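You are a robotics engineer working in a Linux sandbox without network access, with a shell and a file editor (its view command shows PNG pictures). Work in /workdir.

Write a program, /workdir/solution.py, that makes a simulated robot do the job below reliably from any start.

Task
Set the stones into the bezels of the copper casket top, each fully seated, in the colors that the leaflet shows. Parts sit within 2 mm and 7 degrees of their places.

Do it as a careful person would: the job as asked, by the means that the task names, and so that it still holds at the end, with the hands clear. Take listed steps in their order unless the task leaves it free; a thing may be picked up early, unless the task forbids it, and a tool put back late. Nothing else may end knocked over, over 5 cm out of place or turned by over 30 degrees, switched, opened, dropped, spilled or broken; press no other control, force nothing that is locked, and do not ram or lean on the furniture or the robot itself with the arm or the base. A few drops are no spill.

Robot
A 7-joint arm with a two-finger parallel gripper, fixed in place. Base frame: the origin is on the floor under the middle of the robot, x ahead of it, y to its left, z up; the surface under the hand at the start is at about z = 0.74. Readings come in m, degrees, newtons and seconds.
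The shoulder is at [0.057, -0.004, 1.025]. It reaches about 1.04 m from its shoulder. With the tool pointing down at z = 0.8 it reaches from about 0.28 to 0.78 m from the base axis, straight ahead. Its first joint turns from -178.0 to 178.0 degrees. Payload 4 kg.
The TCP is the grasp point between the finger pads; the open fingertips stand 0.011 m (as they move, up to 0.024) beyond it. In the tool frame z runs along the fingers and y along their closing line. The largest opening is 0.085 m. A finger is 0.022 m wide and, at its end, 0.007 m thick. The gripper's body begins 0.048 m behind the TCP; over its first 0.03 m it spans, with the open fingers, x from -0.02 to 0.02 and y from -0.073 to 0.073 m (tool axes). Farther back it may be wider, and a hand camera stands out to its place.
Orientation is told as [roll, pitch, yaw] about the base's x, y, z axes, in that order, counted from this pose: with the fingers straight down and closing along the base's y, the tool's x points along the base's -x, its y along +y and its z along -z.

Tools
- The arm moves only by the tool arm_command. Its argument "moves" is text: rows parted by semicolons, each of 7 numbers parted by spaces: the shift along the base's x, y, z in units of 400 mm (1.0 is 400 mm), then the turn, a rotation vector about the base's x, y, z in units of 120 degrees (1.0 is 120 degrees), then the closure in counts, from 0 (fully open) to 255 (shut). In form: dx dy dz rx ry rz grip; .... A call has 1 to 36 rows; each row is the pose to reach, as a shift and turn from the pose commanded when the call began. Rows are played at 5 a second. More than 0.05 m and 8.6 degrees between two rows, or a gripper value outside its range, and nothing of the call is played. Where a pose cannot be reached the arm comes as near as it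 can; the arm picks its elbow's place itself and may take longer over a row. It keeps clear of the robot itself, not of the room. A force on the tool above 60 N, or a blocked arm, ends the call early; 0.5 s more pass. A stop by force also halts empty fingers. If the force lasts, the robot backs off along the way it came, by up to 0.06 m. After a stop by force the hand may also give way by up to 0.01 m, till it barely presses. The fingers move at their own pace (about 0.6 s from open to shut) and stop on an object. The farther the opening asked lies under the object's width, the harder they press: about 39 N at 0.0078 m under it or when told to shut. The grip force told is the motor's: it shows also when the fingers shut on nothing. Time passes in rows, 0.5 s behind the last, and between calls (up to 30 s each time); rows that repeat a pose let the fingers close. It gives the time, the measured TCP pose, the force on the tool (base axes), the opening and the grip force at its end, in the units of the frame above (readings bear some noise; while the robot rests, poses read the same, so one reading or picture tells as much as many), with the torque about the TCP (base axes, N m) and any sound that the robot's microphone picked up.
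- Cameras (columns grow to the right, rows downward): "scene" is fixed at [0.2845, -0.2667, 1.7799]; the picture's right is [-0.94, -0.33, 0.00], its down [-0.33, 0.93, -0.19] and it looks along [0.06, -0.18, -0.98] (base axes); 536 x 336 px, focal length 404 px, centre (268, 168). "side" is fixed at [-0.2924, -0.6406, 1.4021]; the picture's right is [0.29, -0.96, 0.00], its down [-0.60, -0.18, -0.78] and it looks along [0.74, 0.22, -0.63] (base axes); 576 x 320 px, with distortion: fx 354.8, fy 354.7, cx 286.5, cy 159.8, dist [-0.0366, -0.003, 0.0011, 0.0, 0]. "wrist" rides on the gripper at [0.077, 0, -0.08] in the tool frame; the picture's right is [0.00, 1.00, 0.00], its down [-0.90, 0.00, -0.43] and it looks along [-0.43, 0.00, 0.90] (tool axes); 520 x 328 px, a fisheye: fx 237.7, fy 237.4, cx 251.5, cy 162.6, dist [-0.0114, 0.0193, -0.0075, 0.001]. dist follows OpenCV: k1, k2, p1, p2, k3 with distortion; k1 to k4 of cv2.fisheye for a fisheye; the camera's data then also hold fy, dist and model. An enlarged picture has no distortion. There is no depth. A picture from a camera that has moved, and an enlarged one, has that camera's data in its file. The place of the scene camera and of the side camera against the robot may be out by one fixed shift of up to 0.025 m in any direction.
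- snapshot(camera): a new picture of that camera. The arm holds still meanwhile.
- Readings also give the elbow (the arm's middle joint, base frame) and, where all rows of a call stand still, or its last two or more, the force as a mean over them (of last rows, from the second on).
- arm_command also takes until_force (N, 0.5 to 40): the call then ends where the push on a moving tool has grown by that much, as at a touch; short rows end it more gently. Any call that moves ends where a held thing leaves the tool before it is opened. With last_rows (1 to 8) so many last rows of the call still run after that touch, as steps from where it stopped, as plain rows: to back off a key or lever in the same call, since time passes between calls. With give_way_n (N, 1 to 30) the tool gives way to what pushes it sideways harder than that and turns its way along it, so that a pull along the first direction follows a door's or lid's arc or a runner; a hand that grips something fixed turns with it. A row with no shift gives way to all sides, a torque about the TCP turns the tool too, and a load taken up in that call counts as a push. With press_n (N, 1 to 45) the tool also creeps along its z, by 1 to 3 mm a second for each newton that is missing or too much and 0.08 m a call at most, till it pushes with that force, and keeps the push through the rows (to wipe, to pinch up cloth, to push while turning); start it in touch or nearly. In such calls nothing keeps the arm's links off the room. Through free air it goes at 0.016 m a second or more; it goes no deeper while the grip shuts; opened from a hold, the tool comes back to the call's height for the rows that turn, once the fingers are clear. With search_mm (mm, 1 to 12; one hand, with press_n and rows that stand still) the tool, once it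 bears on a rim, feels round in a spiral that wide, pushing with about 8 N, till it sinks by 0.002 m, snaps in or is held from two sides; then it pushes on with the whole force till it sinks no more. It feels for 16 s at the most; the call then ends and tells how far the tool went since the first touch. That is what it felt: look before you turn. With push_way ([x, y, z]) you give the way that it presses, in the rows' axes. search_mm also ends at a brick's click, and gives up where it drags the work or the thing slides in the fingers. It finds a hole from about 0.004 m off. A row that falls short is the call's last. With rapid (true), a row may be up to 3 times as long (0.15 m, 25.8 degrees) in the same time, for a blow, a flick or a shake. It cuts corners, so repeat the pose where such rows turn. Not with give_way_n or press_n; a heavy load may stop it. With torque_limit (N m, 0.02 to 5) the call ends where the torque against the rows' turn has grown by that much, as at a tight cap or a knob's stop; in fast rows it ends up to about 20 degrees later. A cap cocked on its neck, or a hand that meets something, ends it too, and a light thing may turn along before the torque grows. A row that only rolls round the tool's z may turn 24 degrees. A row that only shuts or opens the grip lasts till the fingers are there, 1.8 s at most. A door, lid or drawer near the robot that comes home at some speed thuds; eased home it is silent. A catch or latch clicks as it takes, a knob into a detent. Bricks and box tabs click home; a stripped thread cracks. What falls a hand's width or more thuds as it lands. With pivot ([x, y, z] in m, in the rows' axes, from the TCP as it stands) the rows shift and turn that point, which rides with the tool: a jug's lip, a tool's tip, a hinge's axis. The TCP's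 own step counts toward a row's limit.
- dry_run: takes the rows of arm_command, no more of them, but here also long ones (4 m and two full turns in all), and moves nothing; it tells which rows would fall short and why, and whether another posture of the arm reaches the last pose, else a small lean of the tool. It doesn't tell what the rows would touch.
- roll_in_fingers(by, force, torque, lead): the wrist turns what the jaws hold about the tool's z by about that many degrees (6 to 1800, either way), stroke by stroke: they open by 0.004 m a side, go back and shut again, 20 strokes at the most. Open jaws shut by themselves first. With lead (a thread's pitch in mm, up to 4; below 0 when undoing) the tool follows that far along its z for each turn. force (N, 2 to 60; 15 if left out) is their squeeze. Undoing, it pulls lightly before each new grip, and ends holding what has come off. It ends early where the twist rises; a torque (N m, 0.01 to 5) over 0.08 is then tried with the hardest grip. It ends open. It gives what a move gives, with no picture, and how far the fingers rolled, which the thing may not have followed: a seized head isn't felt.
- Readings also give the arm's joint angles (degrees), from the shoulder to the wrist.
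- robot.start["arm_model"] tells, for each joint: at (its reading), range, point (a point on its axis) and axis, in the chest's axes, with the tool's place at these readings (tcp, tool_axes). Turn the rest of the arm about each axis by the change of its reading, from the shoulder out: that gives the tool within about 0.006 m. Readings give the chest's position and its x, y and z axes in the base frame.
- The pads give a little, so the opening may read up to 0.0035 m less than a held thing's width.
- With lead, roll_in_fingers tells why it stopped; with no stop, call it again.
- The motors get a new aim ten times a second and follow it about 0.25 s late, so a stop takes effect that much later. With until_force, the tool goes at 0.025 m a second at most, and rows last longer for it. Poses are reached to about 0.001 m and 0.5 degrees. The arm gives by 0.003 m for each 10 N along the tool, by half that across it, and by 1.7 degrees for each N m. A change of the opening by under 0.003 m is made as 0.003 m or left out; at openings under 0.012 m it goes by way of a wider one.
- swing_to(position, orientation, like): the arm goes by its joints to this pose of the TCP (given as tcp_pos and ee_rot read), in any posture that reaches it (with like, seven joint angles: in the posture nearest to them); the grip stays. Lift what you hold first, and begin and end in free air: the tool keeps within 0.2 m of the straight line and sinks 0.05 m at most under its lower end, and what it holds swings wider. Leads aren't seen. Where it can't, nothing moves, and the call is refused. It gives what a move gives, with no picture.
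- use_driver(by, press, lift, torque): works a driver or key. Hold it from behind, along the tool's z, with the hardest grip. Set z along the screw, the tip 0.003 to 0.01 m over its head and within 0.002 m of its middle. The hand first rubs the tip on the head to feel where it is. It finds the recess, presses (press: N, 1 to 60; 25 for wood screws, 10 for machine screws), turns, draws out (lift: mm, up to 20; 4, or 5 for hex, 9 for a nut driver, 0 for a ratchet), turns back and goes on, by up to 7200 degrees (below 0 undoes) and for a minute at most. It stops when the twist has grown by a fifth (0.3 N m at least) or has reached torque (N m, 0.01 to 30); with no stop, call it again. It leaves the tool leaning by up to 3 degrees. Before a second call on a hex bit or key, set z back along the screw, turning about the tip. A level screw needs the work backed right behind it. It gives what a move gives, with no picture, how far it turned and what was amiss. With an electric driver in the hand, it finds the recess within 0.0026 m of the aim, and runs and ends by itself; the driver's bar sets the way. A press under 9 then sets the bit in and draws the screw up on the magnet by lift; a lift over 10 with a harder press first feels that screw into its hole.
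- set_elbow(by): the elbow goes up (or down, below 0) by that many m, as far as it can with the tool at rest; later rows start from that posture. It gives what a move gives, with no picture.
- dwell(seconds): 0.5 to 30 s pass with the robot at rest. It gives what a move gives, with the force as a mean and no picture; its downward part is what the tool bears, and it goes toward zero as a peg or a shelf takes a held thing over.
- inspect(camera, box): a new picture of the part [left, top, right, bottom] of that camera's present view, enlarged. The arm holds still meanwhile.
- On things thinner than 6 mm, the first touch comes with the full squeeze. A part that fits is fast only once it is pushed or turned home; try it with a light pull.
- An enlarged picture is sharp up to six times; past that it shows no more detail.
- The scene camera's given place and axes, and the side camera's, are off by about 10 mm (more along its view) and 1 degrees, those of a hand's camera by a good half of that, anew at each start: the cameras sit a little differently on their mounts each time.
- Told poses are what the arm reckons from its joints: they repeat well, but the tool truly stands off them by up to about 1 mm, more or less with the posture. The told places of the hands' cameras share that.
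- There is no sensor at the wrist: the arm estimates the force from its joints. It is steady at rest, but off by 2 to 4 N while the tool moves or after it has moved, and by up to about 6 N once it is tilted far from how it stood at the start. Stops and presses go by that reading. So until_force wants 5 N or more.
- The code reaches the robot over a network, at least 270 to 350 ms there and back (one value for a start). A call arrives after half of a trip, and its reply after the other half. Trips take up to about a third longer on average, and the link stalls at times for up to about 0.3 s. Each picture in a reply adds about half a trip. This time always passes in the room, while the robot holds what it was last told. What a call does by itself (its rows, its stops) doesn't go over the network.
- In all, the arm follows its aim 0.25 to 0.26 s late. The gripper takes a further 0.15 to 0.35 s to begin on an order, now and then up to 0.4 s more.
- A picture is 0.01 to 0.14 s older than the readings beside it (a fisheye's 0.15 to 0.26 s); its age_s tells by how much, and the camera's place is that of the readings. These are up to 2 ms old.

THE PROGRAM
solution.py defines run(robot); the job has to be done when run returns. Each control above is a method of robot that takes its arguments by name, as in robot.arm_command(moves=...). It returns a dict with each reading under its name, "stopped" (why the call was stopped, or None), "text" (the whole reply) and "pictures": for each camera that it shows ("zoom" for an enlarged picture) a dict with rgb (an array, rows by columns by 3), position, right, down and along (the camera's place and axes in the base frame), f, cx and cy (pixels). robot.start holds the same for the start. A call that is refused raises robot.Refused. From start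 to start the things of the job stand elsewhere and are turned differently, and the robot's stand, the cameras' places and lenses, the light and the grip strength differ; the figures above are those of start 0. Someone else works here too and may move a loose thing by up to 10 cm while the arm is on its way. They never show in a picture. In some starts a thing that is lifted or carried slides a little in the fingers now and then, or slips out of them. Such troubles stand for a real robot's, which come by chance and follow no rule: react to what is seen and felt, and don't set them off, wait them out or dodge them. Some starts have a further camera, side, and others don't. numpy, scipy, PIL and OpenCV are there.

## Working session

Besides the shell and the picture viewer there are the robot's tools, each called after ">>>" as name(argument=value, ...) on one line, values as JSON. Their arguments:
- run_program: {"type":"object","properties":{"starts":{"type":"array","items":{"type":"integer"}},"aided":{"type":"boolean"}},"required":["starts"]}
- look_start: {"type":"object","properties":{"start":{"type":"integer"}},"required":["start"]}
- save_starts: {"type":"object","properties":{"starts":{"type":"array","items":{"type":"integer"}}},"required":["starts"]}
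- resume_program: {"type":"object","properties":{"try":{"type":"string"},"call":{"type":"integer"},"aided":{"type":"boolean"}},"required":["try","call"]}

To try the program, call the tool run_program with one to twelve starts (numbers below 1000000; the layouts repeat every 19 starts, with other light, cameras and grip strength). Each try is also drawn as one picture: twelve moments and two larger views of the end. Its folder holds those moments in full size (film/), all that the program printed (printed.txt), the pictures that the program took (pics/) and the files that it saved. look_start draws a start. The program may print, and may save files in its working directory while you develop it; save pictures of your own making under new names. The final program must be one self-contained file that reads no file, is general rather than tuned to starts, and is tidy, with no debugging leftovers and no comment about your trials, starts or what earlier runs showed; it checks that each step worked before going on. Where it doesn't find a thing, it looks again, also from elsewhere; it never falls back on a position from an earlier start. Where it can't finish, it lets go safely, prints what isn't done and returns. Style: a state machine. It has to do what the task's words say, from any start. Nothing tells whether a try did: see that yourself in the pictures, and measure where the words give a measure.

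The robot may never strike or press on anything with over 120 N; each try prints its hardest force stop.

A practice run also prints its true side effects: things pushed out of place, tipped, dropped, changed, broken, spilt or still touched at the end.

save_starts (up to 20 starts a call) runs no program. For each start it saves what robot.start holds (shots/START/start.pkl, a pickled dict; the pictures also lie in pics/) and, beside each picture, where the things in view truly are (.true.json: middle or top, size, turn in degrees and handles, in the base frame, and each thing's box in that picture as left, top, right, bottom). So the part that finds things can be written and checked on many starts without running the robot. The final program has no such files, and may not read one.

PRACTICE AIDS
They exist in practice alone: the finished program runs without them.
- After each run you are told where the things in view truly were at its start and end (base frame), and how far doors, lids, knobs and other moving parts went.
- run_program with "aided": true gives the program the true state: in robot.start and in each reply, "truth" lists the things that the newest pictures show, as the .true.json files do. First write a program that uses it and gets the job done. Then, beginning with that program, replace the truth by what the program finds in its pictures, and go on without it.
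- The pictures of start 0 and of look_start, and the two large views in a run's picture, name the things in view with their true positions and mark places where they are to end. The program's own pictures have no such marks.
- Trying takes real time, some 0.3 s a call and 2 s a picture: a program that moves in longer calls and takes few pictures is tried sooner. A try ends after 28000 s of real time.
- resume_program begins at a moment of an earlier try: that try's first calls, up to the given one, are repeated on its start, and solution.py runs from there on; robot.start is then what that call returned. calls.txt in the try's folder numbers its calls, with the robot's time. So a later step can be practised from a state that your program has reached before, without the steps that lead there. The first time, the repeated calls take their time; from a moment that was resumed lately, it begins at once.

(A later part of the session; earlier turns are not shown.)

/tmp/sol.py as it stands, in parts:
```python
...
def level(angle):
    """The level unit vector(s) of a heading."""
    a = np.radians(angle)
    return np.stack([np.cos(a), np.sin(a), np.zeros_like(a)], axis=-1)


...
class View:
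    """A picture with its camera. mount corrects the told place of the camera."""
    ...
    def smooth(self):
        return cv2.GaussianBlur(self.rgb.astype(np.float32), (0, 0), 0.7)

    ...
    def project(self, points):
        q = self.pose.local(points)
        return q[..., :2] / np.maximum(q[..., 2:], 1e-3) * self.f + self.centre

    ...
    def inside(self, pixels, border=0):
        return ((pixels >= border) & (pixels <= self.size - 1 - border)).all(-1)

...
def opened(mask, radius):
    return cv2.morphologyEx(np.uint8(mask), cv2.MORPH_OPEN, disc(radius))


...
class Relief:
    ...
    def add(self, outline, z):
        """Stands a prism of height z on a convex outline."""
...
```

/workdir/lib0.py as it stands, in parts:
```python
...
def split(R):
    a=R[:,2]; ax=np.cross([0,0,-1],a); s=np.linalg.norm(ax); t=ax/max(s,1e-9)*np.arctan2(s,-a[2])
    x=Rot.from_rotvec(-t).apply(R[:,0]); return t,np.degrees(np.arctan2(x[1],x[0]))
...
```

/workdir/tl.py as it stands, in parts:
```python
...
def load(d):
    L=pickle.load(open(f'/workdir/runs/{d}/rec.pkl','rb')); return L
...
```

View /workdir/v/a.png

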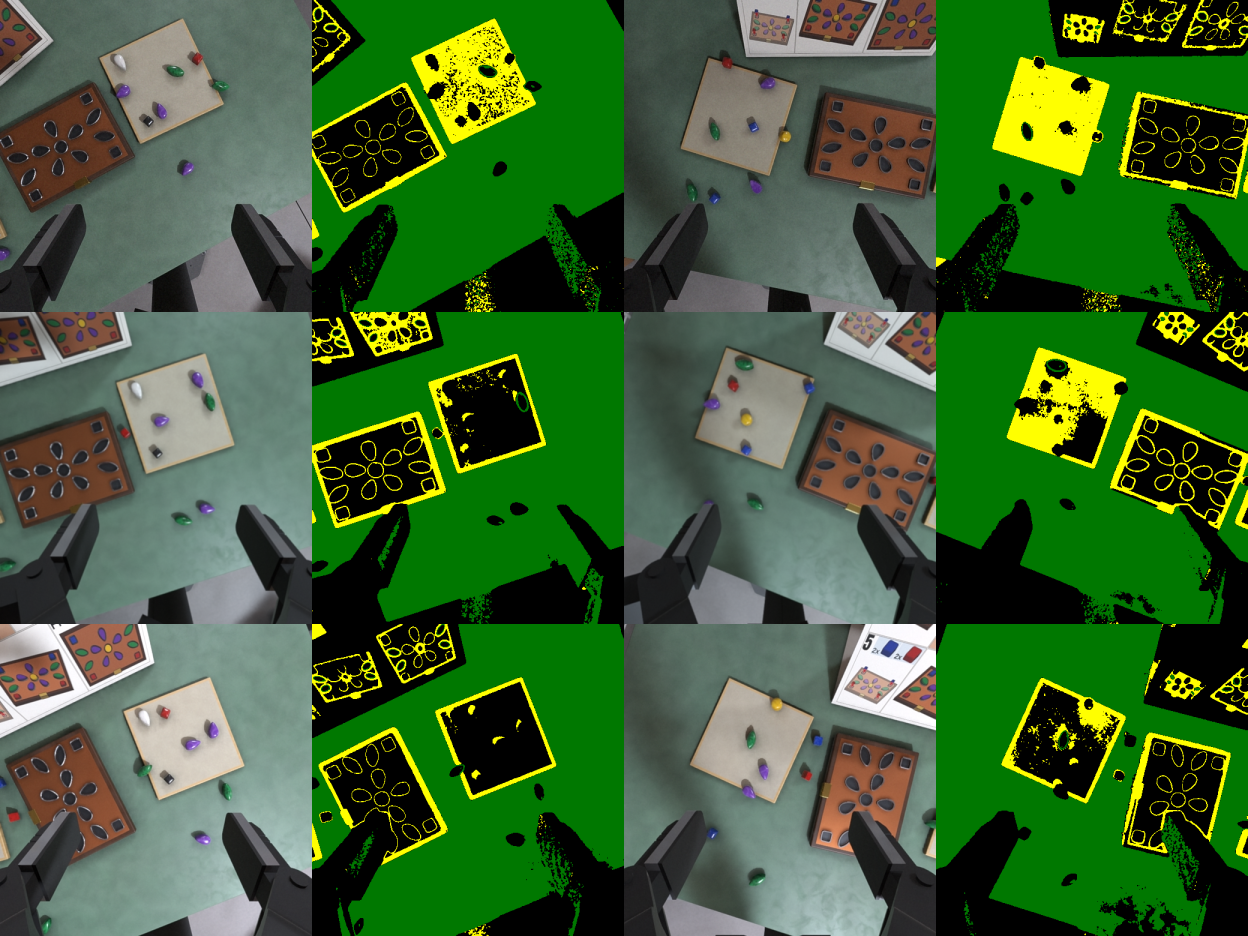

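```bash
cd /workdir && ls runs cases shots | tr '\n' ' '; echo; cat src/p1_basics.py
```

```text
cases: 008_start13.pkl 008_start7.pkl 009_start10.pkl 009_start13.pkl 009_start5.pkl 009_start7.pkl 015_start13.pkl 015_start31.pkl 015_start35.pkl 015_start37.pkl 016_start22.pkl 016_start23.pkl 016_start27.pkl  runs: 004_start1 006_start1 007_start0 007_start13 007_start16 007_start4 008_start13 008_start7 009_start10 009_start13 009_start5 009_start7 010_start5 011_start5 012_start13 013_start13 014_start13 015_start13 015_start31 015_start35 015_start37 016_start21 016_start22 016_start23 016_start27 016_start33 016_start36  shots: 0 1 10 1001 11 12 123456 13 14 15 16 17 18 19 2 20 3 38 4 5 5002 57 6 7 77777 8 9 
"""Sets the cabochons into the bezels of the casket top, in the colours that the leaflet shows.

Lengths are metres and angles degrees unless a name or a comment says otherwise.
"""
from dataclasses import dataclass, replace
from functools import cached_property, lru_cache
from itertools import chain, combinations, product, repeat

import cv2
import numpy as np
from scipy.optimize import least_squares
from scipy.spatial.transform import Rotation

MM = 0.001
UP = np.array([0.0, 0.0, 1.0])


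# ---------------------------------------------------------------- geometry

def unit(v):
    return v / np.maximum(np.linalg.norm(v, axis=-1, keepdims=True), 1e-12)


def wrap(angle):
    return (angle + 180.0) % 360.0 - 180.0


def heading(v):
    return np.degrees(np.arctan2(v[..., 1], v[..., 0]))


def level(angle):
    """The level unit vector(s) of a heading."""
    a = np.radians(angle)
    return np.stack([np.cos(a), np.sin(a), np.zeros_like(a)], axis=-1)


def angle_between(a, b):
    return np.degrees(np.arccos(np.clip((unit(a) * unit(b)).sum(-1), -1.0, 1.0)))


def angle_about(a, b, axis):
    """The signed angle from a to b, both at right angles to the axis."""
    return np.degrees(np.arctan2((np.cross(a, b) * axis).sum(-1), (a * b).sum(-1)))


def turn(vector):
    return Rotation.from_rotvec(vector, degrees=True).as_matrix()


def turn_vector(matrix):
    return Rotation.from_matrix(matrix).as_rotvec(degrees=True)


def yaw(angle):
    return turn(np.multiply.outer(angle, UP))


def swing(a, b):
    """The rotation vector of the shortest turn that takes direction a to direction b."""
    axis = np.cross(a, b)
    axis = axis + 1e-9 * np.cross(a, [0.6, 0.8, 0.0])
    return unit(axis) * angle_between(a, b)[..., None]


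@dataclass(eq=False)
class Pose:
    """A frame, or a stack of frames: axes as the columns of R, origin p."""
    R: np.ndarray
    p: np.ndarray

    def __matmul__(self, other):
        return Pose(self.R @ other.R, (self.R @ other.p[..., None])[..., 0] + self.p)

    def __getitem__(self, index):
        return Pose(self.R[index], self.p[index])

    @staticmethod
    def stack(poses):
        return Pose(np.array([q.R for q in poses]), np.array([q.p for q in poses]))

    def inverse(self):
        back = np.swapaxes(self.R, -1, -2)
        return Pose(back, -(back @ self.p[..., None])[..., 0])

    def place(self, points):
        return points @ np.swapaxes(self.R, -1, -2) + self.p[..., None, :]

    def local(self, points):
        return (points - self.p) @ self.R

    def point(self, point):
        return self.R @ point + self.p

    def shifted(self, by):
        return Pose(self.R, self.p + by)

    def raised(self, by):
        return self.shifted(np.multiply.outer(by, UP))

    def backed(self, by):
        return self.shifted(-by * self.R[..., 2])


def flat_pose(x, y, z, angle):
    return Pose(yaw(angle), np.array([x, y, z]))


def rectangle(half_x, half_y):
    return np.array([[half_x, half_y, 0], [-half_x, half_y, 0], [-half_x, -half_y, 0], [half_x, -half_y, 0]])


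def prism(outline, low, high):
    return np.vstack([outline * [1, 1, 0] + UP * z for z in (low, high)])


ORIGIN = flat_pose(0.0, 0.0, 0.0, 0.0)


# ---------------------------------------------------------------- the parts

STONE_HEIGHT = 17.0 * MM
WALL_HEIGHT = 12.2 * MM
CHAMFER = 1.2 * MM
RIM_WIDTH = 3.1 * MM
BEZEL_DEPTH = 4.7 * MM
RIM_HEIGHT = 25.8 * MM
CASKET_OUTLINE = rectangle(0.130, 0.096)
CLASP_OUTLINE = rectangle(0.02, 0.01) - [0, 0.094, 0]
BOARD_SIDE = 0.2125
BOARD_HEIGHT = 9.0 * MM
LEAFLET_HEIGHT = 0.275
LEAFLET_LEAN = 25.0


class Shape:
    """A cabochon: an upright wall under a dome. Its origin is the middle of its flat base."""

    def __init__(self, name, arcs, turns, holds):
        """arcs: (x, y, radius in mm, last heading) of one half of the outline; turns: the turns
        that leave it alike; holds: the headings along which the fingers hold its wall steady."""
        self.name, self.turns, self.holds = name, np.array(turns, float), level(np.array(holds, float))
        points, normals, first = [], [], 0.0
        for x, y, radius, last in arcs:
            ways = level(np.linspace(first, last, int((last - first) / 9) + 2))
            points.append((np.array([x, y, 0.0]) + radius * ways) * MM)
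            normals.append(ways)
            first = last
        self.outline, self.normals = (np.vstack([half, half[::-1] * [1, -1, 1]])
                                      for half in (np.vstack(points), np.vstack(normals)))
        self.half = self.outline.max(0)[:2]
        self.vertices = self._rings(self.outline, self.normals, 2)
        self.skin = np.vstack([self._rings(*self.evenly(96), 9)] + [k * self.evenly(96)[0] for k in (0.3, 0.6)])
        self.middle = UP * STONE_HEIGHT / 2

    @staticmethod
    def _rings(outline, normals, wall_rings):
        rings = [outline - CHAMFER * normals]
        rings += [outline + UP * z for z in np.linspace(CHAMFER, WALL_HEIGHT, wall_rings)]
        rings += [outline * np.cos(a) + UP * (WALL_HEIGHT + (STONE_HEIGHT - WALL_HEIGHT) * np.sin(a))
                  for a in np.radians([20, 38, 55, 76])]
        return np.vstack(rings)

    def evenly(self, count):
        """Evenly spaced points of the outline, with their normals."""
        run = np.r_[0, np.cumsum(np.linalg.norm(np.diff(self.outline, axis=0), axis=1))]
        at = np.linspace(0, run[-1], count, endpoint=False)
        points, normals = (np.stack([np.interp(at, run, c) for c in rows.T], axis=1)
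                           for rows in (self.outline, self.normals))
        return points, unit(normals)

    def patches(self, axis):
        """The two patches of the skin that pads touch as they close along an axis."""
        reach = self.skin @ axis
        patches = [self.skin[reach > reach.max() - 0.2 * MM], self.skin[reach < reach.min() + 0.2 * MM]]
        crown = max(patches, key=lambda patch: patch[0, 2])
        return [crown, crown * [1, 1, 0]] if abs(axis[2]) > 0.99 else patches

    @cached_property
    def _support_table(self):
        rise = np.radians(np.arange(-90, 91, 2))[:, None, None]
        ways = np.cos(rise) * level(np.arange(-180.0, 181.0, 2)) + np.sin(rise) * UP
        return np.array([(row @ self.vertices.T).max(1) for row in ways])

    def support(self, ways):
        """About how far the stone stands out from its origin along each of these directions."""
        row = np.rint(np.degrees(np.arcsin(np.clip(ways[..., 2], -1, 1))) / 2).astype(int) + 45
        return self._support_table[row, np.rint(heading(ways) / 2).astype(int) + 90]

    def mismatch(self, a, b):
        """The angle between two orientations, not counting turns that leave the stone alike."""
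        if self is ROUND:
            return angle_between(a[..., 2], b[..., 2])
        traces = [(a * (b @ yaw(t))).sum((-1, -2)) for t in self.turns]
        return np.degrees(np.arccos(np.clip((np.max(traces, axis=0) - 1) / 2, -1, 1)))


ROUND = Shape("round", [(0, 0, 12, 180)], range(0, 360, 15), range(0, 180, 15))
TEARDROP = Shape("teardrop", [(7, 0, 10, 90), (7, -27.1, 37.1, 128.4), (-14.5, 0, 2.5, 180)], [0], [90])
LEAF = Shape("leaf", [(17.5, 0, 2.5, 49.2), (0, -20.3, 29.3, 130.8), (-17.5, 0, 2.5, 180)], [0, 180], [82, 98])
SQUARE = Shape("square", [(6.5, 6.5, 2.5, 90), (-6.5, 6.5, 2.5, 180)], [0, 90, 180, 270], [0, 90])
ASSEMBLY_ORDER = [ROUND, TEARDROP, LEAF, SQUARE]


@dataclass(eq=False)
class Bezel:
    """A place of the casket top. The casket's frame lies in the middle of the rims' top faces."""
    shape: Shape
    pose: Pose
    colour: str = ""
    filled: bool = False
    felt: bool = False    # a touch has shown that its stone is seated

    @cached_property
    def rim(self):
        points, normals = self.shape.evenly(48)
        return self.pose.place(points + RIM_WIDTH * normals), normals @ self.pose.R.T

    @cached_property
    def centroid(self):
        return np.append(centroid(self.rim[0][:, :2] / MM) * MM, 0.0)

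    @property
    def seat(self):
        return self.pose.raised(-BEZEL_DEPTH)


def centroid(polygon):
    m = cv2.moments(np.float32(polygon))
    return np.array([m["m10"], m["m01"]]) / m["m00"] if m["m00"] else np.mean(polygon, axis=0)


def casket_bezels():
    corners = [(1, 1), (-1, 1), (1, -1), (-1, -1)]
    return ([Bezel(ROUND, ORIGIN)]
            + [Bezel(TEARDROP, Pose(yaw(a), 0.0441 * level(a))) for a in 90.0 + 72 * np.arange(5)]
            + [Bezel(LEAF, flat_pose(0.09315 * i, 0.02405 * j, 0, 24.5 * i * j)) for i, j in corners]
            + [Bezel(SQUARE, flat_pose(0.0981 * i, 0.0661 * j, 0, 0)) for i, j in corners])
```

```bash
cd /workdir && cat src/p3_arm.py; ls shots/0 shots/0/pics; python3 -c "
import json;d=json.load(open('shots/0/pics/000_wrist.true.json'));print(json.dumps(d)[:1500])"
```

```text
# ---------------------------------------------------------------- the hand

FULL_OPENING = 0.085
PAD_HALF = 0.011
PAD_THICKNESS = 0.007
PAD_GIVE = 0.3 * MM
PLAY = 0.008    # how much wider than a stone the fingers open around it
HAND_DOWN = np.diag([1.0, -1.0, -1.0])
TOOL_AT_ZERO = np.diag([-1.0, 1.0, -1.0])    # the tool's axes at zero roll, pitch and yaw


def tip_reach(opening):
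    """How far the fingertips stand beyond the TCP at an opening."""
    return 0.0242 - 0.057 + np.sqrt(0.057 ** 2 - (opening / 2 - 0.006) ** 2)


def tool_axes(camera_heading, pitch=0.0, roll=0.0):
    """The tool's axes with the hand camera toward a heading. A pitch over 0 leans the camera down;
    a roll puts one finger lower than the other."""
    about_x, about_y = (turn(np.multiply.outer(angle, axis)) for angle, axis in zip((roll, pitch), np.eye(3)))
    return yaw(camera_heading) @ about_x @ about_y @ HAND_DOWN


def lean_and_heading(R):
    """Splits the tool's axes into a lean from the plumb line (a rotation vector) and a heading."""
    lean = swing(-UP, R[..., 2])
    return lean, heading((turn(-lean) @ R)[..., 0])


def finger_boxes(shut, opened):
    """What the fingers fill between two openings: x, y and z ranges and a point spacing, in mm."""
    inner, outer, tip = shut / 2 / MM, opened / 2 / MM, tip_reach(shut) / MM
    left = [((-11, 11), (inner, outer + 7), (tip - 38, tip), 4),
            ((-9, 9), (outer + 7, outer + 14), (tip - 38, tip - 6), 5),
            ((-20, 20), (0.85 * inner, outer + 28), (tip - 75, tip - 35), 12)]
    return left + [(x, (-y[1], -y[0]), z, spacing) for x, y, z, spacing in left]


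BODY_BOXES = [((-40, 40), (-45, 45), (-150, -80), 16),     # palm
              ((-47, 47), (-50, 50), (-360, -150), 22),    # wrist
              ((-72, -40), (-22, 22), (-175, -118), 16),   # cable box
              ((40, 90), (-50, 50), (-195, -135), 18)]     # camera mount
CAMERA_BOX = ((-21, 21), (-21, 21), (-36, 6), 11)


def box_points(x, y, z, spacing):
    axes = [np.linspace(*span, int(np.ceil((span[1] - span[0]) / spacing)) + 1) for span in (x, y, z)]
    grid = np.array(list(product(*axes)))
    return grid[((grid == grid[0]) | (grid == grid[-1])).any(1)] * MM


@lru_cache(maxsize=None)
def hand_points(shut, opened):
    span = 64 + 9 * opened / FULL_OPENING
    linkage = ((-22, 22), (-span, span), (-100, -46), 15)
    return np.vstack([box_points(*box) for box in finger_boxes(shut, opened) + [linkage] + BODY_BOXES])


# ---------------------------------------------------------------- the arm

class Blocked(Exception):
    """A move through free air was cut short."""


class Slipped(Exception):
    """The stone has left the fingers."""


class Arm:
    """The robot's controls, spoken to in absolute poses."""
    ROW_STEP, ROW_TURN, MOST_ROWS = 0.04, 7.0, 36

    def __init__(self, robot):
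        self.robot, self.reading = robot, robot.start
        self.opening, self.holding, self.mount = FULL_OPENING, False, ORIGIN
        self.commanded = self.pose
        self.lens = robot.start["pictures"]["wrist"]
        self.told_camera = self.pose.inverse() @ View(self.lens).told
        model = robot.start["arm_model"]
        joints = np.array(model["point"])
        self.shoulder = np.array(robot.start["chest position"]) + [*joints[0, :2], joints[1, 2]]
        self.upper_arm, self.forearm, self.hand = np.linalg.norm(
            np.diff([joints[1], joints[3], joints[5], model["tcp"]], axis=0), axis=1)

    @property
    def pose(self):
        axes = Rotation.from_euler("xyz", self.reading["ee_rot"], degrees=True).as_matrix()
        return Pose(axes @ TOOL_AT_ZERO, np.array(self.reading["tcp_pos"], float))

    @property
    def camera(self):
        """The hand camera in the tool's frame."""
        return self.told_camera @ self.mount

    @property
    def width(self):
        return self.reading["grip_width"]

    def bulk(self, shut, opened):
        """Points on the hand and the wrist, in the tool's frame."""
        return np.vstack([hand_points(round(shut, 3), round(opened, 3)), self.camera.place(box_points(*CAMERA_BOX))])

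    def solids(self):
        """The fingers, where they are now."""
        return [self.pose.place(box_points(x, y, z, 25)) for x, y, z, _ in finger_boxes(self.width, self.width)]

    # --- what can be reached

    def azimuth(self, point):
        return heading(point - self.shoulder)

    def radius(self, point):
        return np.linalg.norm((point - self.shoulder)[..., :2], axis=-1)

    def around(self, azimuth, radius, z):
        return (self.shoulder * [1, 1, 0] + np.asarray(radius)[..., None] * level(azimuth)
                + np.multiply.outer(z, UP))

    def spin(self, pose):
        """The hand camera's heading, counted from straight away from the shoulder."""
        return wrap(lean_and_heading(pose.R)[1] - self.azimuth(pose.p))

    def joints_of(self, pose):
        """The elbow and the wrist for a pose of the tool, with the elbow up."""
        wrist = pose.p - self.hand * pose.R[..., 2]
        span = np.linalg.norm(wrist - self.shoulder, axis=-1, keepdims=True)
        along = (wrist - self.shoulder) / span
        foot = np.minimum((span ** 2 + self.upper_arm ** 2 - self.forearm ** 2) / (2 * span), self.upper_arm)
        rise = unit(UP - along * along[..., 2:]) * np.sqrt(self.upper_arm ** 2 - foot ** 2)
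        return self.shoulder + along * foot + rise, wrist

    def strain(self, pose):
        """0 for an easy pose; rises toward the joints' ends and is infinite beyond them."""
        elbow, wrist = self.joints_of(pose)
        span = np.linalg.norm(wrist - self.shoulder, axis=-1)
        spare = self.upper_arm + self.forearm - span
        fore, fingers = unit(wrist - elbow), pose.R[..., 2]
        bend, hinge = angle_between(fore, fingers), unit(np.cross(fore, fingers))
        roll = np.abs(angle_about(unit(np.cross(UP, wrist - self.shoulder)), hinge, fore))
        twist = np.abs(angle_about(hinge, -pose.R[..., 1], fingers))
        twist = np.maximum(np.where(roll > 135, 180 - twist, twist), np.abs(self.spin(pose)))
        strain = (np.maximum(0.05 - spare, 0) * 20 + np.maximum(0.34 - span, 0) * 15
                  + np.maximum(twist - 110, 0) / 70 + np.maximum(bend - 95, 0) / 30
                  + np.maximum(45 - np.abs(roll - 125), 0) / 60
                  + np.maximum(25 - bend, 0) / 25 * np.sin(np.radians(roll))
                  + np.maximum(np.abs(self.azimuth(wrist)) - 125, 0) / 20)
        beyond = (spare < 0.014) | (span < 0.27) | (self.radius(wrist) < 0.2) | (bend > 111) | (twist > 163)
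        return np.where(beyond, np.inf, strain)

    def arc(self, start, goal):
        """Poses from start to goal, swinging round the shoulder and keeping the last joint in range."""
        ends = Pose.stack([start, goal])
        azimuth, radius, spin = self.azimuth(ends.p), self.radius(ends.p), self.spin(ends)
        if abs(spin[0]) > 150 and np.linalg.norm(turn_vector(start.R @ self.pose.R.T)) < 3:
            last_joint = self.reading["joint angles"][6]
            spin[0] = last_joint + wrap(spin[0] - last_joint)
        lean = (yaw(-azimuth) @ lean_and_heading(ends.R)[0][..., None])[..., 0]
        first, last = np.c_[azimuth, radius, ends.p[:, 2], spin, lean]

        def poses(count):
            rows = np.linspace(first, last, count + 1)
            return Pose(yaw(rows[:, 0]) @ turn(rows[:, 4:]) @ tool_axes(rows[:, 3]), self.around(*rows[:, :3].T))

        fine = poses(20)
        steps = np.linalg.norm(np.diff(fine.p, axis=0), axis=1) / self.ROW_STEP
        turns = np.linalg.norm(turn_vector(fine.R[1:] @ np.swapaxes(fine.R[:-1], 1, 2)), axis=1) / self.ROW_TURN
        return list(poses(int(20 * max(steps.max(), turns.max())) + 1))[1:]

    def line(self, start, goal, step):
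        """Poses along a short straight line."""
        by = turn_vector(goal.R @ start.R.T)
        count = int(max(np.linalg.norm(goal.p - start.p) / step, np.linalg.norm(by) / self.ROW_TURN)) + 1
        return [Pose(turn(by * k) @ start.R, start.p + (goal.p - start.p) * k) for k in np.arange(1, count + 1) / count]

    @property
    def _base(self):
        """Rows count from the commanded pose. Unless the arm presses, the measured one is the better guide."""
        return self.commanded if np.linalg.norm(self.commanded.p - self.pose.p) > 1.8 * MM else self.pose

    def _rows(self, poses, openings):
        here, turned, rows = self._base, np.zeros(3), []
        for pose, opening in zip(poses, openings):
            counts = round(255 * (1 - np.clip(opening / FULL_OPENING, 0, 1)))
            short = turn_vector(pose.R @ here.R.T)
            turned = min(short, short - 360 * unit(short), key=lambda v: np.linalg.norm(v - turned))
            rows.append(" ".join(f"{v:.6f}" for v in np.r_[(pose.p - here.p) / 0.4, turned / 120]) + f" {counts}")
        return ";".join(rows)

    def can_follow(self, poses):
        """Asks the robot whether it could go through these poses from where it is."""
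        every = -(-len(poses) // self.MOST_ROWS)
        try:
            rows = self._rows(poses[::-every][::-1], repeat(self.opening))
            return "would fall short" not in self.robot.dry_run(moves=rows)
        except self.robot.Refused:
            return False

    # --- moving

    def _command(self, poses, openings, **options):
        aim = Pose(poses[-1].R @ self._base.R.T @ self.commanded.R, poses[-1].p - self._base.p + self.commanded.p)
        self.reading = self.robot.arm_command(moves=self._rows(poses, openings), **options)
        astray = np.linalg.norm(aim.p - self.pose.p) > (0.012 if "until_force" in options else 2.5 * MM)
        self.commanded = self.pose if self.reading["stopped"] or astray else aim
        if self.holding and ("left the tool" in (self.reading["stopped"] or "") or self.width < 0.01):
            self.holding = False
            raise Slipped

    def play(self, poses, opening=None, **options):
        """Goes through these poses, changing the opening once under way; False if the move was cut short."""
        waiting = [self.opening] * min(3, len(poses) - 1)
        self.opening = self.opening if opening is None else opening
        openings = waiting + [self.opening] * len(poses)
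        for first in range(0, len(poses), self.MOST_ROWS):
            part = poses[first:first + self.MOST_ROWS]
            self._command(part, openings[first:], **options)
            if self.reading["stopped"] or np.linalg.norm(self.pose.p - part[-1].p) > 0.006:
                return False
        return True

    def move(self, goal, step=0.012):
        if not self.play(self.line(self.pose, goal, step)):
            raise Blocked

    def feel(self, goal, step, force=7.0):
        """Moves toward a pose until something is touched; True if something was."""
        return not self.play(self.line(self.pose, goal, step), until_force=force)

    def wriggle(self, radius, force):
        """Presses down, feeling round in a spiral until the held stone sinks in."""
        self._command([self.pose] * 2, repeat(self.opening), press_n=force, search_mm=radius / MM, push_way=[0, 0, -1])
        self.commanded = self.pose

    def grip(self, opening):
        self.opening, self.holding = opening, False
        self._command([self.pose] * 2, repeat(opening))

    @property
    def crooked(self):
        """Whether the elbow has wandered far to one side, or the wrist has turned over."""
        joints = self.reading["joint angles"]
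        return abs(joints[2]) > 60 or abs(joints[4]) > 100

    def swing_plainly(self, goal):
        """Swings to a pose in the plain posture, elbow up. The hand must be high over the table."""
        plain = [float(self.azimuth(goal.p)), 15.0, 0.0, 95.0, 0.0, 45.0, float(self.spin(goal))]
        angles = Rotation.from_matrix(goal.R @ TOOL_AT_ZERO).as_euler("xyz", degrees=True)
        try:
            self.reading = self.robot.swing_to(position=goal.p.tolist(), orientation=angles.tolist(), like=plain)
            self.commanded = self.pose
        except self.robot.Refused:
            pass

    # --- looking

    def picture(self, target, half):
        """An enlarged picture from the hand camera: about `half` to each side of a point."""
        ray = (self.pose @ self.camera).local(target)
        lens_centre = [self.lens["cx"], self.lens["cy"]]
        middle = unit(ray[:2]) * np.radians(angle_between(ray, UP)) * self.lens["f"] + lens_centre
        extent = np.arctan2(half, np.linalg.norm(ray)) * self.lens["f"]
        size = np.array(self.lens["rgb"].shape[1::-1])
        box = np.r_[np.clip(middle - extent, 0, size - 40), np.clip(middle + extent, 40, size)]
        reply = self.robot.inspect(camera="wrist", box=[int(round(v)) for v in box])
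        view = View(reply["pictures"]["zoom"], self.mount)
        view.hand = view.cover(self.solids(), 2)
        return view

    def viewpoint(self, target, R, distance, dip=0.0):
        """The tool's pose that shows a point at a distance, dip degrees under the picture's middle."""
        ray = np.roll(level(90.0 - np.asarray(dip, float)), 1, axis=-1) * distance
        return Pose(R, target - (R @ (ray @ self.camera.R.T + self.camera.p)[..., None])[..., 0])

shots/0:
pics
start.pkl

shots/0/pics:
000_scene.json
000_scene.png
000_scene.true.json
000_side.json
000_side.png
000_side.true.json
000_wrist.json
000_wrist.png
000_wrist.true.json
{"time_s": 0.0, "things": [{"name": "copper casket top", "centre": [0.391, -0.376, 0.753], "size": [0.26, 0.192, 0.026], "yaw": -129.0, "tilt": 0, "foot_top_z": [0.74, 0.766], "box": [87, 18, 286, 218]}, {"name": "yellow round cabochon", "centre": [0.61, -0.411, 0.748], "size": [0.024, 0.024, 0.017], "yaw": 165.0, "tilt": 180, "foot_top_z": [0.74, 0.757], "box": [169, 233, 184, 247]}, {"name": "purple teardrop cabochon", "centre": [0.734, -0.194, 0.757], "size": [0.034, 0.02, 0.017], "yaw": 122.0, "tilt": 0, "foot_top_z": [0.749, 0.766], "box": [277, 275, 292, 287]}, {"name": "purple teardrop cabochon", "centre": [0.336, -0.671, 0.757], "size": [0.034, 0.02, 0.017], "yaw": 161.0, "tilt": 0, "foot_top_z": [0.749, 0.766], "box": [25, 101, 39, 122]}, {"name": "purple teardrop cabochon", "centre": [0.433, -0.136, 0.748], "size": [0.034, 0.02, 0.017], "yaw": 119.0, "tilt": 0, "foot_top_z": [0.74, 0.757], "box": [324, 145, 346, 163]}, {"name": "purple teardrop cabochon", "centre": [0.24, -0.766, 0.754], "size": [0.034, 0.02, 0.017], "yaw": -176.0, "tilt": 30, "foot_top_z": [0.737, 0.772], "box": [-5, 60, 8, 83]}, {"name": "purple teardrop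 cabochon", "centre": [0.122, -0.648, 0.755], "size": [0.034, 0.02, 0.017], "yaw": -137.0, "tilt": 28, "foot_top_z": [0.739, 0.77], "box": [20, -18, 42, 9]}, {"name": "green leaf cabochon", "centre": [0.17, -0.585, 0.757], "size": [0.04, 0.018, 0.017], "yaw": 51.0, "tilt": 0, "foot_top_z": [0.749, 0.766], "box": [37, -5, 68, 26]}, {"name": "green l
```

```bash
cd /workdir && python3 -c "
import json;d=json.load(open('shots/0/pics/000_scene.true.json'))
for t in d['things']:
    if 'cabochon' not in t['name'] or 'board' in t['name']: print(t)
print([k for k in d])
"; cat > t16.py <<'E'
from tl import *
from PIL import Image
rows=[]
for d in sorted(glob.glob('shots/*'),key=lambda s:int(s.split('/')[1])):
    S=pickle.load(open(d+'/start.pkl','rb'))
    for cam in ('scene','side','wrist'):
        if cam not in S['pictures']: continue
        T=json.load(open(f'{d}/pics/000_{cam}.true.json'))['things']
        v=View(S['pictures'][cam]); u,w=v.chroma; lum=v.smooth.mean(2)
        def med(m): return (np.median(u[m]),np.median(w[m]),np.median(lum[m])) if m.sum()>30 else (np.nan,)*3
        def box(t,k=1):
            l,tp,r,b=t['box']; cx,cy=(l+r)/2,(tp+b)/2; m=np.zeros(u.shape,bool); m[max(0,int(cy-(b-tp)/2*k)):max(0,int(cy+(b-tp)/2*k)),max(0,int(cx-(r-l)/2*k)):max(0,int(cx+(r-l)/2*k))]=1; return m
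        allb=np.any([box(t,1.1) for t in T],axis=0); st=np.any([box(t,1.5) for t in T if 'cabochon' in t['name'] and 'board' not in t['name']] or [allb*False],axis=0)
        B=np.any([box(t,0.5) for t in T if 'board' in t['name']] or [allb*False],axis=0)&~st
        C=[t for t in T if 'casket' in t['name']]
        Tm=(box(C[0],2) if C else ~allb)&~allb&(u<-0.08)
        P=np.any([box(t,0.8) for t in T if 'leaflet' in t['name']] or [allb*False],axis=0); P&=lum>(np.percentile(lum[P],60) if P.any() else 0)
        rows.append((d.split('/')[1],cam,*med(Tm),*med(B),*med(P)))
for r in rows: print('%7s %5s'%r[:2],' T %6.2f %6.2f %4.0f  B %6.2f %6.2f %4.0f  P %6.2f %6.2f %4.0f'%r[2:], ' B-T %6.2f %6.2f'%(r[5]-r[2],r[6]-r[3]))
E
python3 t16.py
```

```text
{'name': 'copper casket top', 'centre': [0.391, -0.376, 0.753], 'size': [0.26, 0.192, 0.026], 'yaw': -129.0, 'tilt': 0, 'foot_top_z': [0.74, 0.766], 'box': [181, 140, 306, 228]}
['time_s', 'things']Traceback (most recent call last):
  File "/workdir/t16.py", line 13, in <module>
    allb=np.any([box(t,1.1) for t in T],axis=0); st=np.any([box(t,1.5) for t in T if 'cabochon' in t['name'] and 'board' not in t['name']] or [allb*False],axis=0)
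                 ~~~^^^^^^^
  File "/workdir/t16.py", line 12, in box
    l,tp,r,b=t['box']; cx,cy=(l+r)/2,(tp+b)/2; m=np.zeros(u.shape,bool); m[max(0,int(cy-(b-tp)/2*k)):max(0,int(cy+(b-tp)/2*k)),max(0,int(cx-(r-l)/2*k)):max(0,int(cx+(r-l)/2*k))]=1; return m
             ~^^^^^^^
KeyError: 'box'
```

```bash
cd /workdir && cat > t16.py <<'E'
from tl import *
rows=[]
def stats(v,T):
    u,w=v.chroma; lum=v.smooth.mean(2); out=[]
    for z in (0.74,0.749):
        P=[np.r_[t['centre'][:2],z]+0.027*level(np.arange(0.,360,10)) for t in T if 'cabochon' in t['name'] and t['tilt']==0 and abs(t['foot_top_z'][0]-z)<0.002]
        if not P: out+=[np.nan]*3; continue
        px=v.project(np.vstack(P)); px=px[v.inside(px,1)].astype(int)
        if len(px)<30: out+=[np.nan]*3; continue
        m=(px[:,1],px[:,0]); out+=[np.median(u[m]),np.median(w[m]),np.median(lum[m])]
    return out
for d in sorted(glob.glob('shots/*'),key=lambda s:int(s.split('/')[1])):
    S=pickle.load(open(d+'/start.pkl','rb'))
    for cam in ('scene','side'):
        if cam not in S['pictures']: continue
        T=json.load(open(f'{d}/pics/000_{cam}.true.json'))['things']
        rows.append((d.split('/')[1],cam,*stats(View(S['pictures'][cam]),T)))
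seen=set()
for d in sorted(glob.glob('runs/*/rec.pkl')):
    s=d.split('start')[1].split('/')[0]
    if s in seen: continue
    L=pickle.load(open(d,'rb')); A=[]
    for r in L[:45]:
        if r[0]=='inspect' and 'truth' in r[2] and r[2]['pictures']['zoom']['position'][2]>1.05: A.append(stats(View(r[2]['pictures']['zoom']),r[2]['truth']))
    if A: seen.add(s); rows.append((s,'WRIST',*np.nanmedian(A,0)))
for r in rows: print('%7s %5s'%r[:2],' T %6.2f %6.2f %4.0f  B %6.2f %6.2f %4.0f'%r[2:], ' B-T %6.2f %6.2f'%(r[5]-r[2],r[6]-r[3]))
E
python3 t16.py 2>/dev/null
```

```text
      0 scene  T  -0.10  -0.19   77  B   0.10  -0.17  131  B-T   0.20   0.02
      0  side  T  -0.15  -0.20   89  B   0.07  -0.16  147  B-T   0.22   0.04
      1 scene  T  -0.15  -0.17  113  B   0.08  -0.15  151  B-T   0.23   0.02
      1  side  T  -0.12  -0.18  105  B   0.10  -0.18  133  B-T   0.22   0.00
      2 scene  T  -0.16  -0.18  106  B   0.08  -0.17  140  B-T   0.24   0.01
      2  side  T  -0.19  -0.18   88  B   0.06  -0.15  126  B-T   0.25   0.04
      3 scene  T  -0.21  -0.13   68  B   0.01  -0.12  119  B-T   0.22   0.02
      3  side  T  -0.15  -0.21   74  B   0.08  -0.16  137  B-T   0.23   0.05
      4 scene  T  -0.15  -0.16  109  B   0.09  -0.13  152  B-T   0.24   0.04
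      4  side  T  -0.16  -0.08  129  B   0.01  -0.09  136  B-T   0.17  -0.00
      5 scene  T  -0.16  -0.16  105  B   0.07  -0.13  148  B-T   0.23   0.03
      5  side  T  -0.21  -0.15  105  B   0.01  -0.13  147  B-T   0.23   0.02
      6 scene  T  -0.21  -0.10   91  B   0.03  -0.08  132  B-T   0.24   0.02
      6  side  T  -0.23  -0.11  108  B   0.02  -0.08  162  B-T   0.25   0.03
      7 scene  T  -0.11  -0.19  114  B   0.12  -0.17  166  B-T   0.23   0.03
      7  side  T  -0.03  -0.23  139  B   0.19  -0.21  175  B-T   0.22   0.02
      8 scene  T  -0.12  -0.19   99  B   0.11  -0.17  140  B-T   0.23   0.02
      8  side  T  -0.06  -0.23   73  B   0.17  -0.18  125  B-T   0.23   0.04
      9 scene  T  -0.16  -0.15  120  B   0.07  -0.11  148  B-T   0.24   0.03
      9  side  T  -0.10  -0.13  120  B   0.12  -0.10  127  B-T   0.23   0.02
     10 scene  T  -0.14  -0.20   98  B   0.10  -0.18  133  B-T   0.24   0.02
     10  side  T  -0.15  -0.22   86  B   0.10  -0.18  128  B-T   0.25   0.05
     11 scene  T  -0.16  -0.18   95  B   0.07  -0.17  129  B-T   0.23   0.01
     11  side  T  -0.17  -0.19   99  B   0.07  -0.15  137  B-T   0.24   0.03
     12 scene  T  -0.14  -0.17   87  B   0.09  -0.14  126  B-T   0.24   0.02
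     12  side  T  -0.17  -0.15   99  B   0.05  -0.13  145  B-T   0.22   0.02
     13 scene  T  -0.13  -0.15   92  B   0.11  -0.14  113  B-T   0.24   0.01
     13  side  T  -0.19  -0.13  104  B   0.06  -0.09  135  B-T   0.24   0.04
     14 scene  T   0.06  -0.18   81  B   0.09  -0.18  121  B-T   0.03  -0.00
     14  side  T  -0.12  -0.21   99  B   0.09  -0.19  144  B-T   0.21   0.02
     15 scene  T  -0.10  -0.13  129  B   0.09  -0.14  149  B-T   0.20  -0.01
     15  side  T  -0.17  -0.15  100  B   0.07  -0.12  133  B-T   0.24   0.03
     16 scene  T  -0.19  -0.14  101  B   0.05  -0.14  127  B-T   0.24   0.01
     16  side  T  -0.17  -0.14  105  B   0.06  -0.12  110  B-T   0.22   0.01
     17 scene  T  -0.12  -0.16  110  B   0.09  -0.16  143  B-T   0.21   0.01
     17  side  T  -0.15  -0.21   88  B   0.09  -0.16  160  B-T   0.24   0.05
     18 scene  T  -0.15  -0.14   79  B   0.06  -0.11  139  B-T   0.21   0.04
     18  side  T  -0.10  -0.18   87  B   0.08  -0.15  148  B-T   0.18   0.03
     19 scene  T  -0.16  -0.14   99  B   0.05  -0.14  138  B-T   0.21   0.01
     19  side  T  -0.15  -0.14  102  B   0.05  -0.13  146  B-T   0.21   0.01
     20 scene  T  -0.16  -0.13  113  B   0.06  -0.13  151  B-T   0.22   0.00
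     20  side  T  -0.19  -0.13  137  B   0.04  -0.10  181  B-T   0.22   0.02
     38 scene  T  -0.12  -0.15   82  B   0.09  -0.13  142  B-T   0.20   0.02
     38  side  T  -0.13  -0.15   67  B   0.07  -0.13  134  B-T   0.20   0.02
     57 scene  T  -0.16  -0.12   77  B   0.05  -0.08  148  B-T   0.21   0.04
     57  side  T  -0.14  -0.11   91  B   0.05  -0.08  148  B-T   0.19   0.02
   1001 scene  T  -0.16  -0.17   85  B   0.07  -0.15  146  B-T   0.23   0.02
   1001  side  T  -0.14  -0.16   93  B   0.09  -0.15  119  B-T   0.23   0.01
   5002 scene  T  -0.11  -0.19  100  B   0.12  -0.17  139  B-T   0.23   0.02
   5002  side  T  -0.13  -0.18   86  B   0.09  -0.13  148  B-T   0.22   0.04
  77777 scene  T  -0.11  -0.22  111  B   0.11  -0.19  172  B-T   0.22   0.03
  77777  side  T  -0.12  -0.21  103  B   0.09  -0.19  152  B-T   0.22   0.02
 123456 scene  T  -0.17  -0.16  100  B   0.06  -0.16  121  B-T   0.22   0.00
 123456  side  T  -0.18  -0.19   87  B   0.06  -0.14  123  B-T   0.23   0.04
      1 WRIST  T  -0.12  -0.11  122  B   0.12  -0.16  167  B-T   0.24  -0.05
      0 WRIST  T  -0.01  -0.09   43  B   0.07  -0.14  143  B-T   0.08  -0.05
     13 WRIST  T  -0.08  -0.10   87  B   0.06  -0.11  131  B-T   0.15  -0.01
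     16 WRIST  T  -0.14  -0.13   79  B   0.04  -0.12  171  B-T   0.19   0.00
      4 WRIST  T  -0.14  -0.10   93  B   0.05  -0.10  122  B-T   0.19   0.00
      7 WRIST  T  -0.08  -0.16  113  B   0.11  -0.16  179  B-T   0.18   0.00
     10 WRIST  T  -0.17  -0.16   91  B   0.05  -0.16  129  B-T   0.22   0.01
      5 WRIST  T  -0.11  -0.20  107  B   0.09  -0.20  159  B-T   0.20  -0.00
     31 WRIST  T  -0.13  -0.11   62  B   0.07  -0.12   98  B-T   0.20  -0.01
     35 WRIST  T  -0.13  -0.16  104  B   0.08  -0.15  161  B-T   0.21   0.01
     37 WRIST  T  -0.07  -0.14   78  B   0.10  -0.15  133  B-T   0.17  -0.01
     21 WRIST  T  -0.12  -0.10  105  B   0.06  -0.12  149  B-T   0.18  -0.02
     22 WRIST  T  -0.18  -0.09   89  B   0.04  -0.08  129  B-T   0.23   0.01
     23 WRIST  T  -0.20  -0.07   85  B   0.00  -0.07  145  B-T   0.20   0.00
     27 WRIST  T  -0.16  -0.07  105  B   0.04  -0.06  167  B-T   0.19   0.01
     33 WRIST  T  -0.14  -0.11   76  B   0.08  -0.11  126  B-T   0.21   0.00
     36 WRIST  T  -0.17  -0.14   98  B   0.05  -0.12  148  B-T   0.22   0.01
```

```bash
cd /workdir && cat > t17.py <<'E'
from tl import *
seen=set()
for d in sorted(glob.glob('runs/*/rec.pkl')):
    s=d.split('start')[1].split('/')[0]
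    if s in seen: continue
    L=pickle.load(open(d,'rb')); P=[r[2] for r in L[:45] if r[0]=='inspect' and r[2]['pictures']['zoom']['position'][2]>0.95]
    if len(P)<8: continue
    seen.add(s); tab=[];brd=[];pap=[]
    for r in P:
        v=View(r['pictures']['zoom']); u,w=v.chroma; lum=v.smooth.mean(2)
        m=(u<-0.06)&(u>-0.45)&(w>-0.4)&(w<0.1)&(lum>50); m=opened(m,4)>0
        tab.append((np.median(u[m]),np.median(w[m]),m.mean()) if m.mean()>0.05 else (np.nan,)*3)
        Q=[np.r_[t['centre'][:2],0.749]+0.027*level(np.arange(0.,360,10)) for t in r.get('truth',[]) if 'cabochon' in t['name'] and t['tilt']==0 and abs(t['foot_top_z'][0]-0.749)<0.002]
        if Q:
            px=v.project(np.vstack(Q)); px=px[v.inside(px,1)].astype(int); brd+=[(u[y,x],w[y,x]) for x,y in px if lum[y,x]>80]
    v=View(P[2]['pictures']['zoom']); u,w=v.chroma; lum=v.smooth.mean(2); m=lum>np.percentile(lum,80)
    tab=np.array(tab); b=np.median(brd,0); t=np.nanmedian(tab,0)
    print('%4s'%s,'first %6.2f %6.2f (%.2f)'%tuple(tab[0]),'all %6.3f %6.3f'%tuple(t[:2]),'sd %.3f %.3f'%tuple(np.nanstd(tab,0)[:2]),'board %6.3f %6.3f'%tuple(b),'B-first %6.3f %6.3f'%tuple(b-tab[0,:2]),'paper %6.3f %6.3f %3.0f'%(np.median(u[m]),np.median(w[m]),np.median(lum[m])),'B-P %6.3f %6.3f'%(b[0]-np.median(u[m]),b[1]-np.median(w[m])))
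E
python3 t17.py 2>/dev/null
```

```text
   1 first  -0.10  -0.19 (0.42) all -0.105 -0.191 sd 0.008 0.007 board  0.119 -0.154 B-first  0.219  0.034 paper  0.117 -0.155 157 B-P  0.002  0.001
   0 first  -0.15  -0.17 (0.45) all -0.147 -0.166 sd 0.007 0.008 board  0.073 -0.138 B-first  0.220  0.028 paper  0.055 -0.097 156 B-P  0.018 -0.041
  13 first  -0.15  -0.12 (0.42) all -0.149 -0.127 sd 0.008 0.011 board  0.065 -0.107 B-first  0.216  0.014 paper  0.046 -0.079 173 B-P  0.018 -0.028
  16 first  -0.18  -0.15 (0.38) all -0.181 -0.153 sd 0.006 0.006 board  0.043 -0.121 B-first  0.224  0.028 paper  0.023 -0.046 170 B-P  0.020 -0.076
   4 first  -0.18  -0.11 (0.43) all -0.175 -0.116 sd 0.005 0.006 board  0.049 -0.087 B-first  0.226  0.021 paper  0.029 -0.018 144 B-P  0.021 -0.069
   7 first  -0.10  -0.19 (0.43) all -0.103 -0.196 sd 0.005 0.009 board  0.107 -0.159 B-first  0.209  0.033 paper  0.040 -0.064 239 B-P  0.067 -0.095
  10 first  -0.18  -0.18 (0.49) all -0.183 -0.182 sd 0.007 0.007 board  0.046 -0.158 B-first  0.227  0.024 paper  0.015 -0.078 177 B-P  0.031 -0.080
   5 first  -0.13  -0.21 (0.40) all -0.131 -0.216 sd 0.007 0.007 board  0.087 -0.191 B-first  0.218  0.022 paper  0.016 -0.097 242 B-P  0.071 -0.095
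  31 first  -0.15  -0.13 (0.44) all -0.154 -0.138 sd 0.008 0.010 board  0.071 -0.116 B-first  0.224  0.019 paper  0.037 -0.039 131 B-P  0.034 -0.077
  35 first  -0.14  -0.18 (0.39) all -0.138 -0.183 sd 0.005 0.009 board  0.084 -0.152 B-first  0.219  0.030 paper  0.041 -0.070 234 B-P  0.043 -0.082
  37 first  -0.13  -0.17 (0.44) all -0.126 -0.172 sd 0.005 0.005 board  0.099 -0.147 B-first  0.225  0.024 paper  0.062 -0.066 193 B-P  0.037 -0.081
  21 first  -0.16  -0.15 (0.47) all -0.160 -0.145 sd 0.007 0.010 board  0.061 -0.122 B-first  0.219  0.024 paper  0.028 -0.043 206 B-P  0.033 -0.078
  22 first  -0.17  -0.09 (0.50) all -0.176 -0.099 sd 0.007 0.008 board  0.043 -0.080 B-first  0.217  0.015 paper  0.013  0.002 174 B-P  0.031 -0.081
  23 first  -0.22  -0.09 (0.53) all -0.226 -0.089 sd 0.007 0.009 board  0.002 -0.069 B-first  0.226  0.017 paper -0.033  0.005 193 B-P  0.035 -0.074
  27 first  -0.19  -0.08 (0.44) all -0.185 -0.079 sd 0.006 0.007 board  0.036 -0.056 B-first  0.221  0.024 paper  0.003  0.014 223 B-P  0.033 -0.070
  33 first  -0.14  -0.12 (0.39) all -0.145 -0.128 sd 0.007 0.010 board  0.076 -0.106 B-first  0.220  0.018 paper  0.042 -0.031 189 B-P  0.034 -0.075
  36 first  -0.18  -0.15 (0.43) all -0.176 -0.151 sd 0.007 0.012 board  0.048 -0.122 B-first  0.224  0.028 paper  0.022 -0.051 197 B-P  0.026 -0.071
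```

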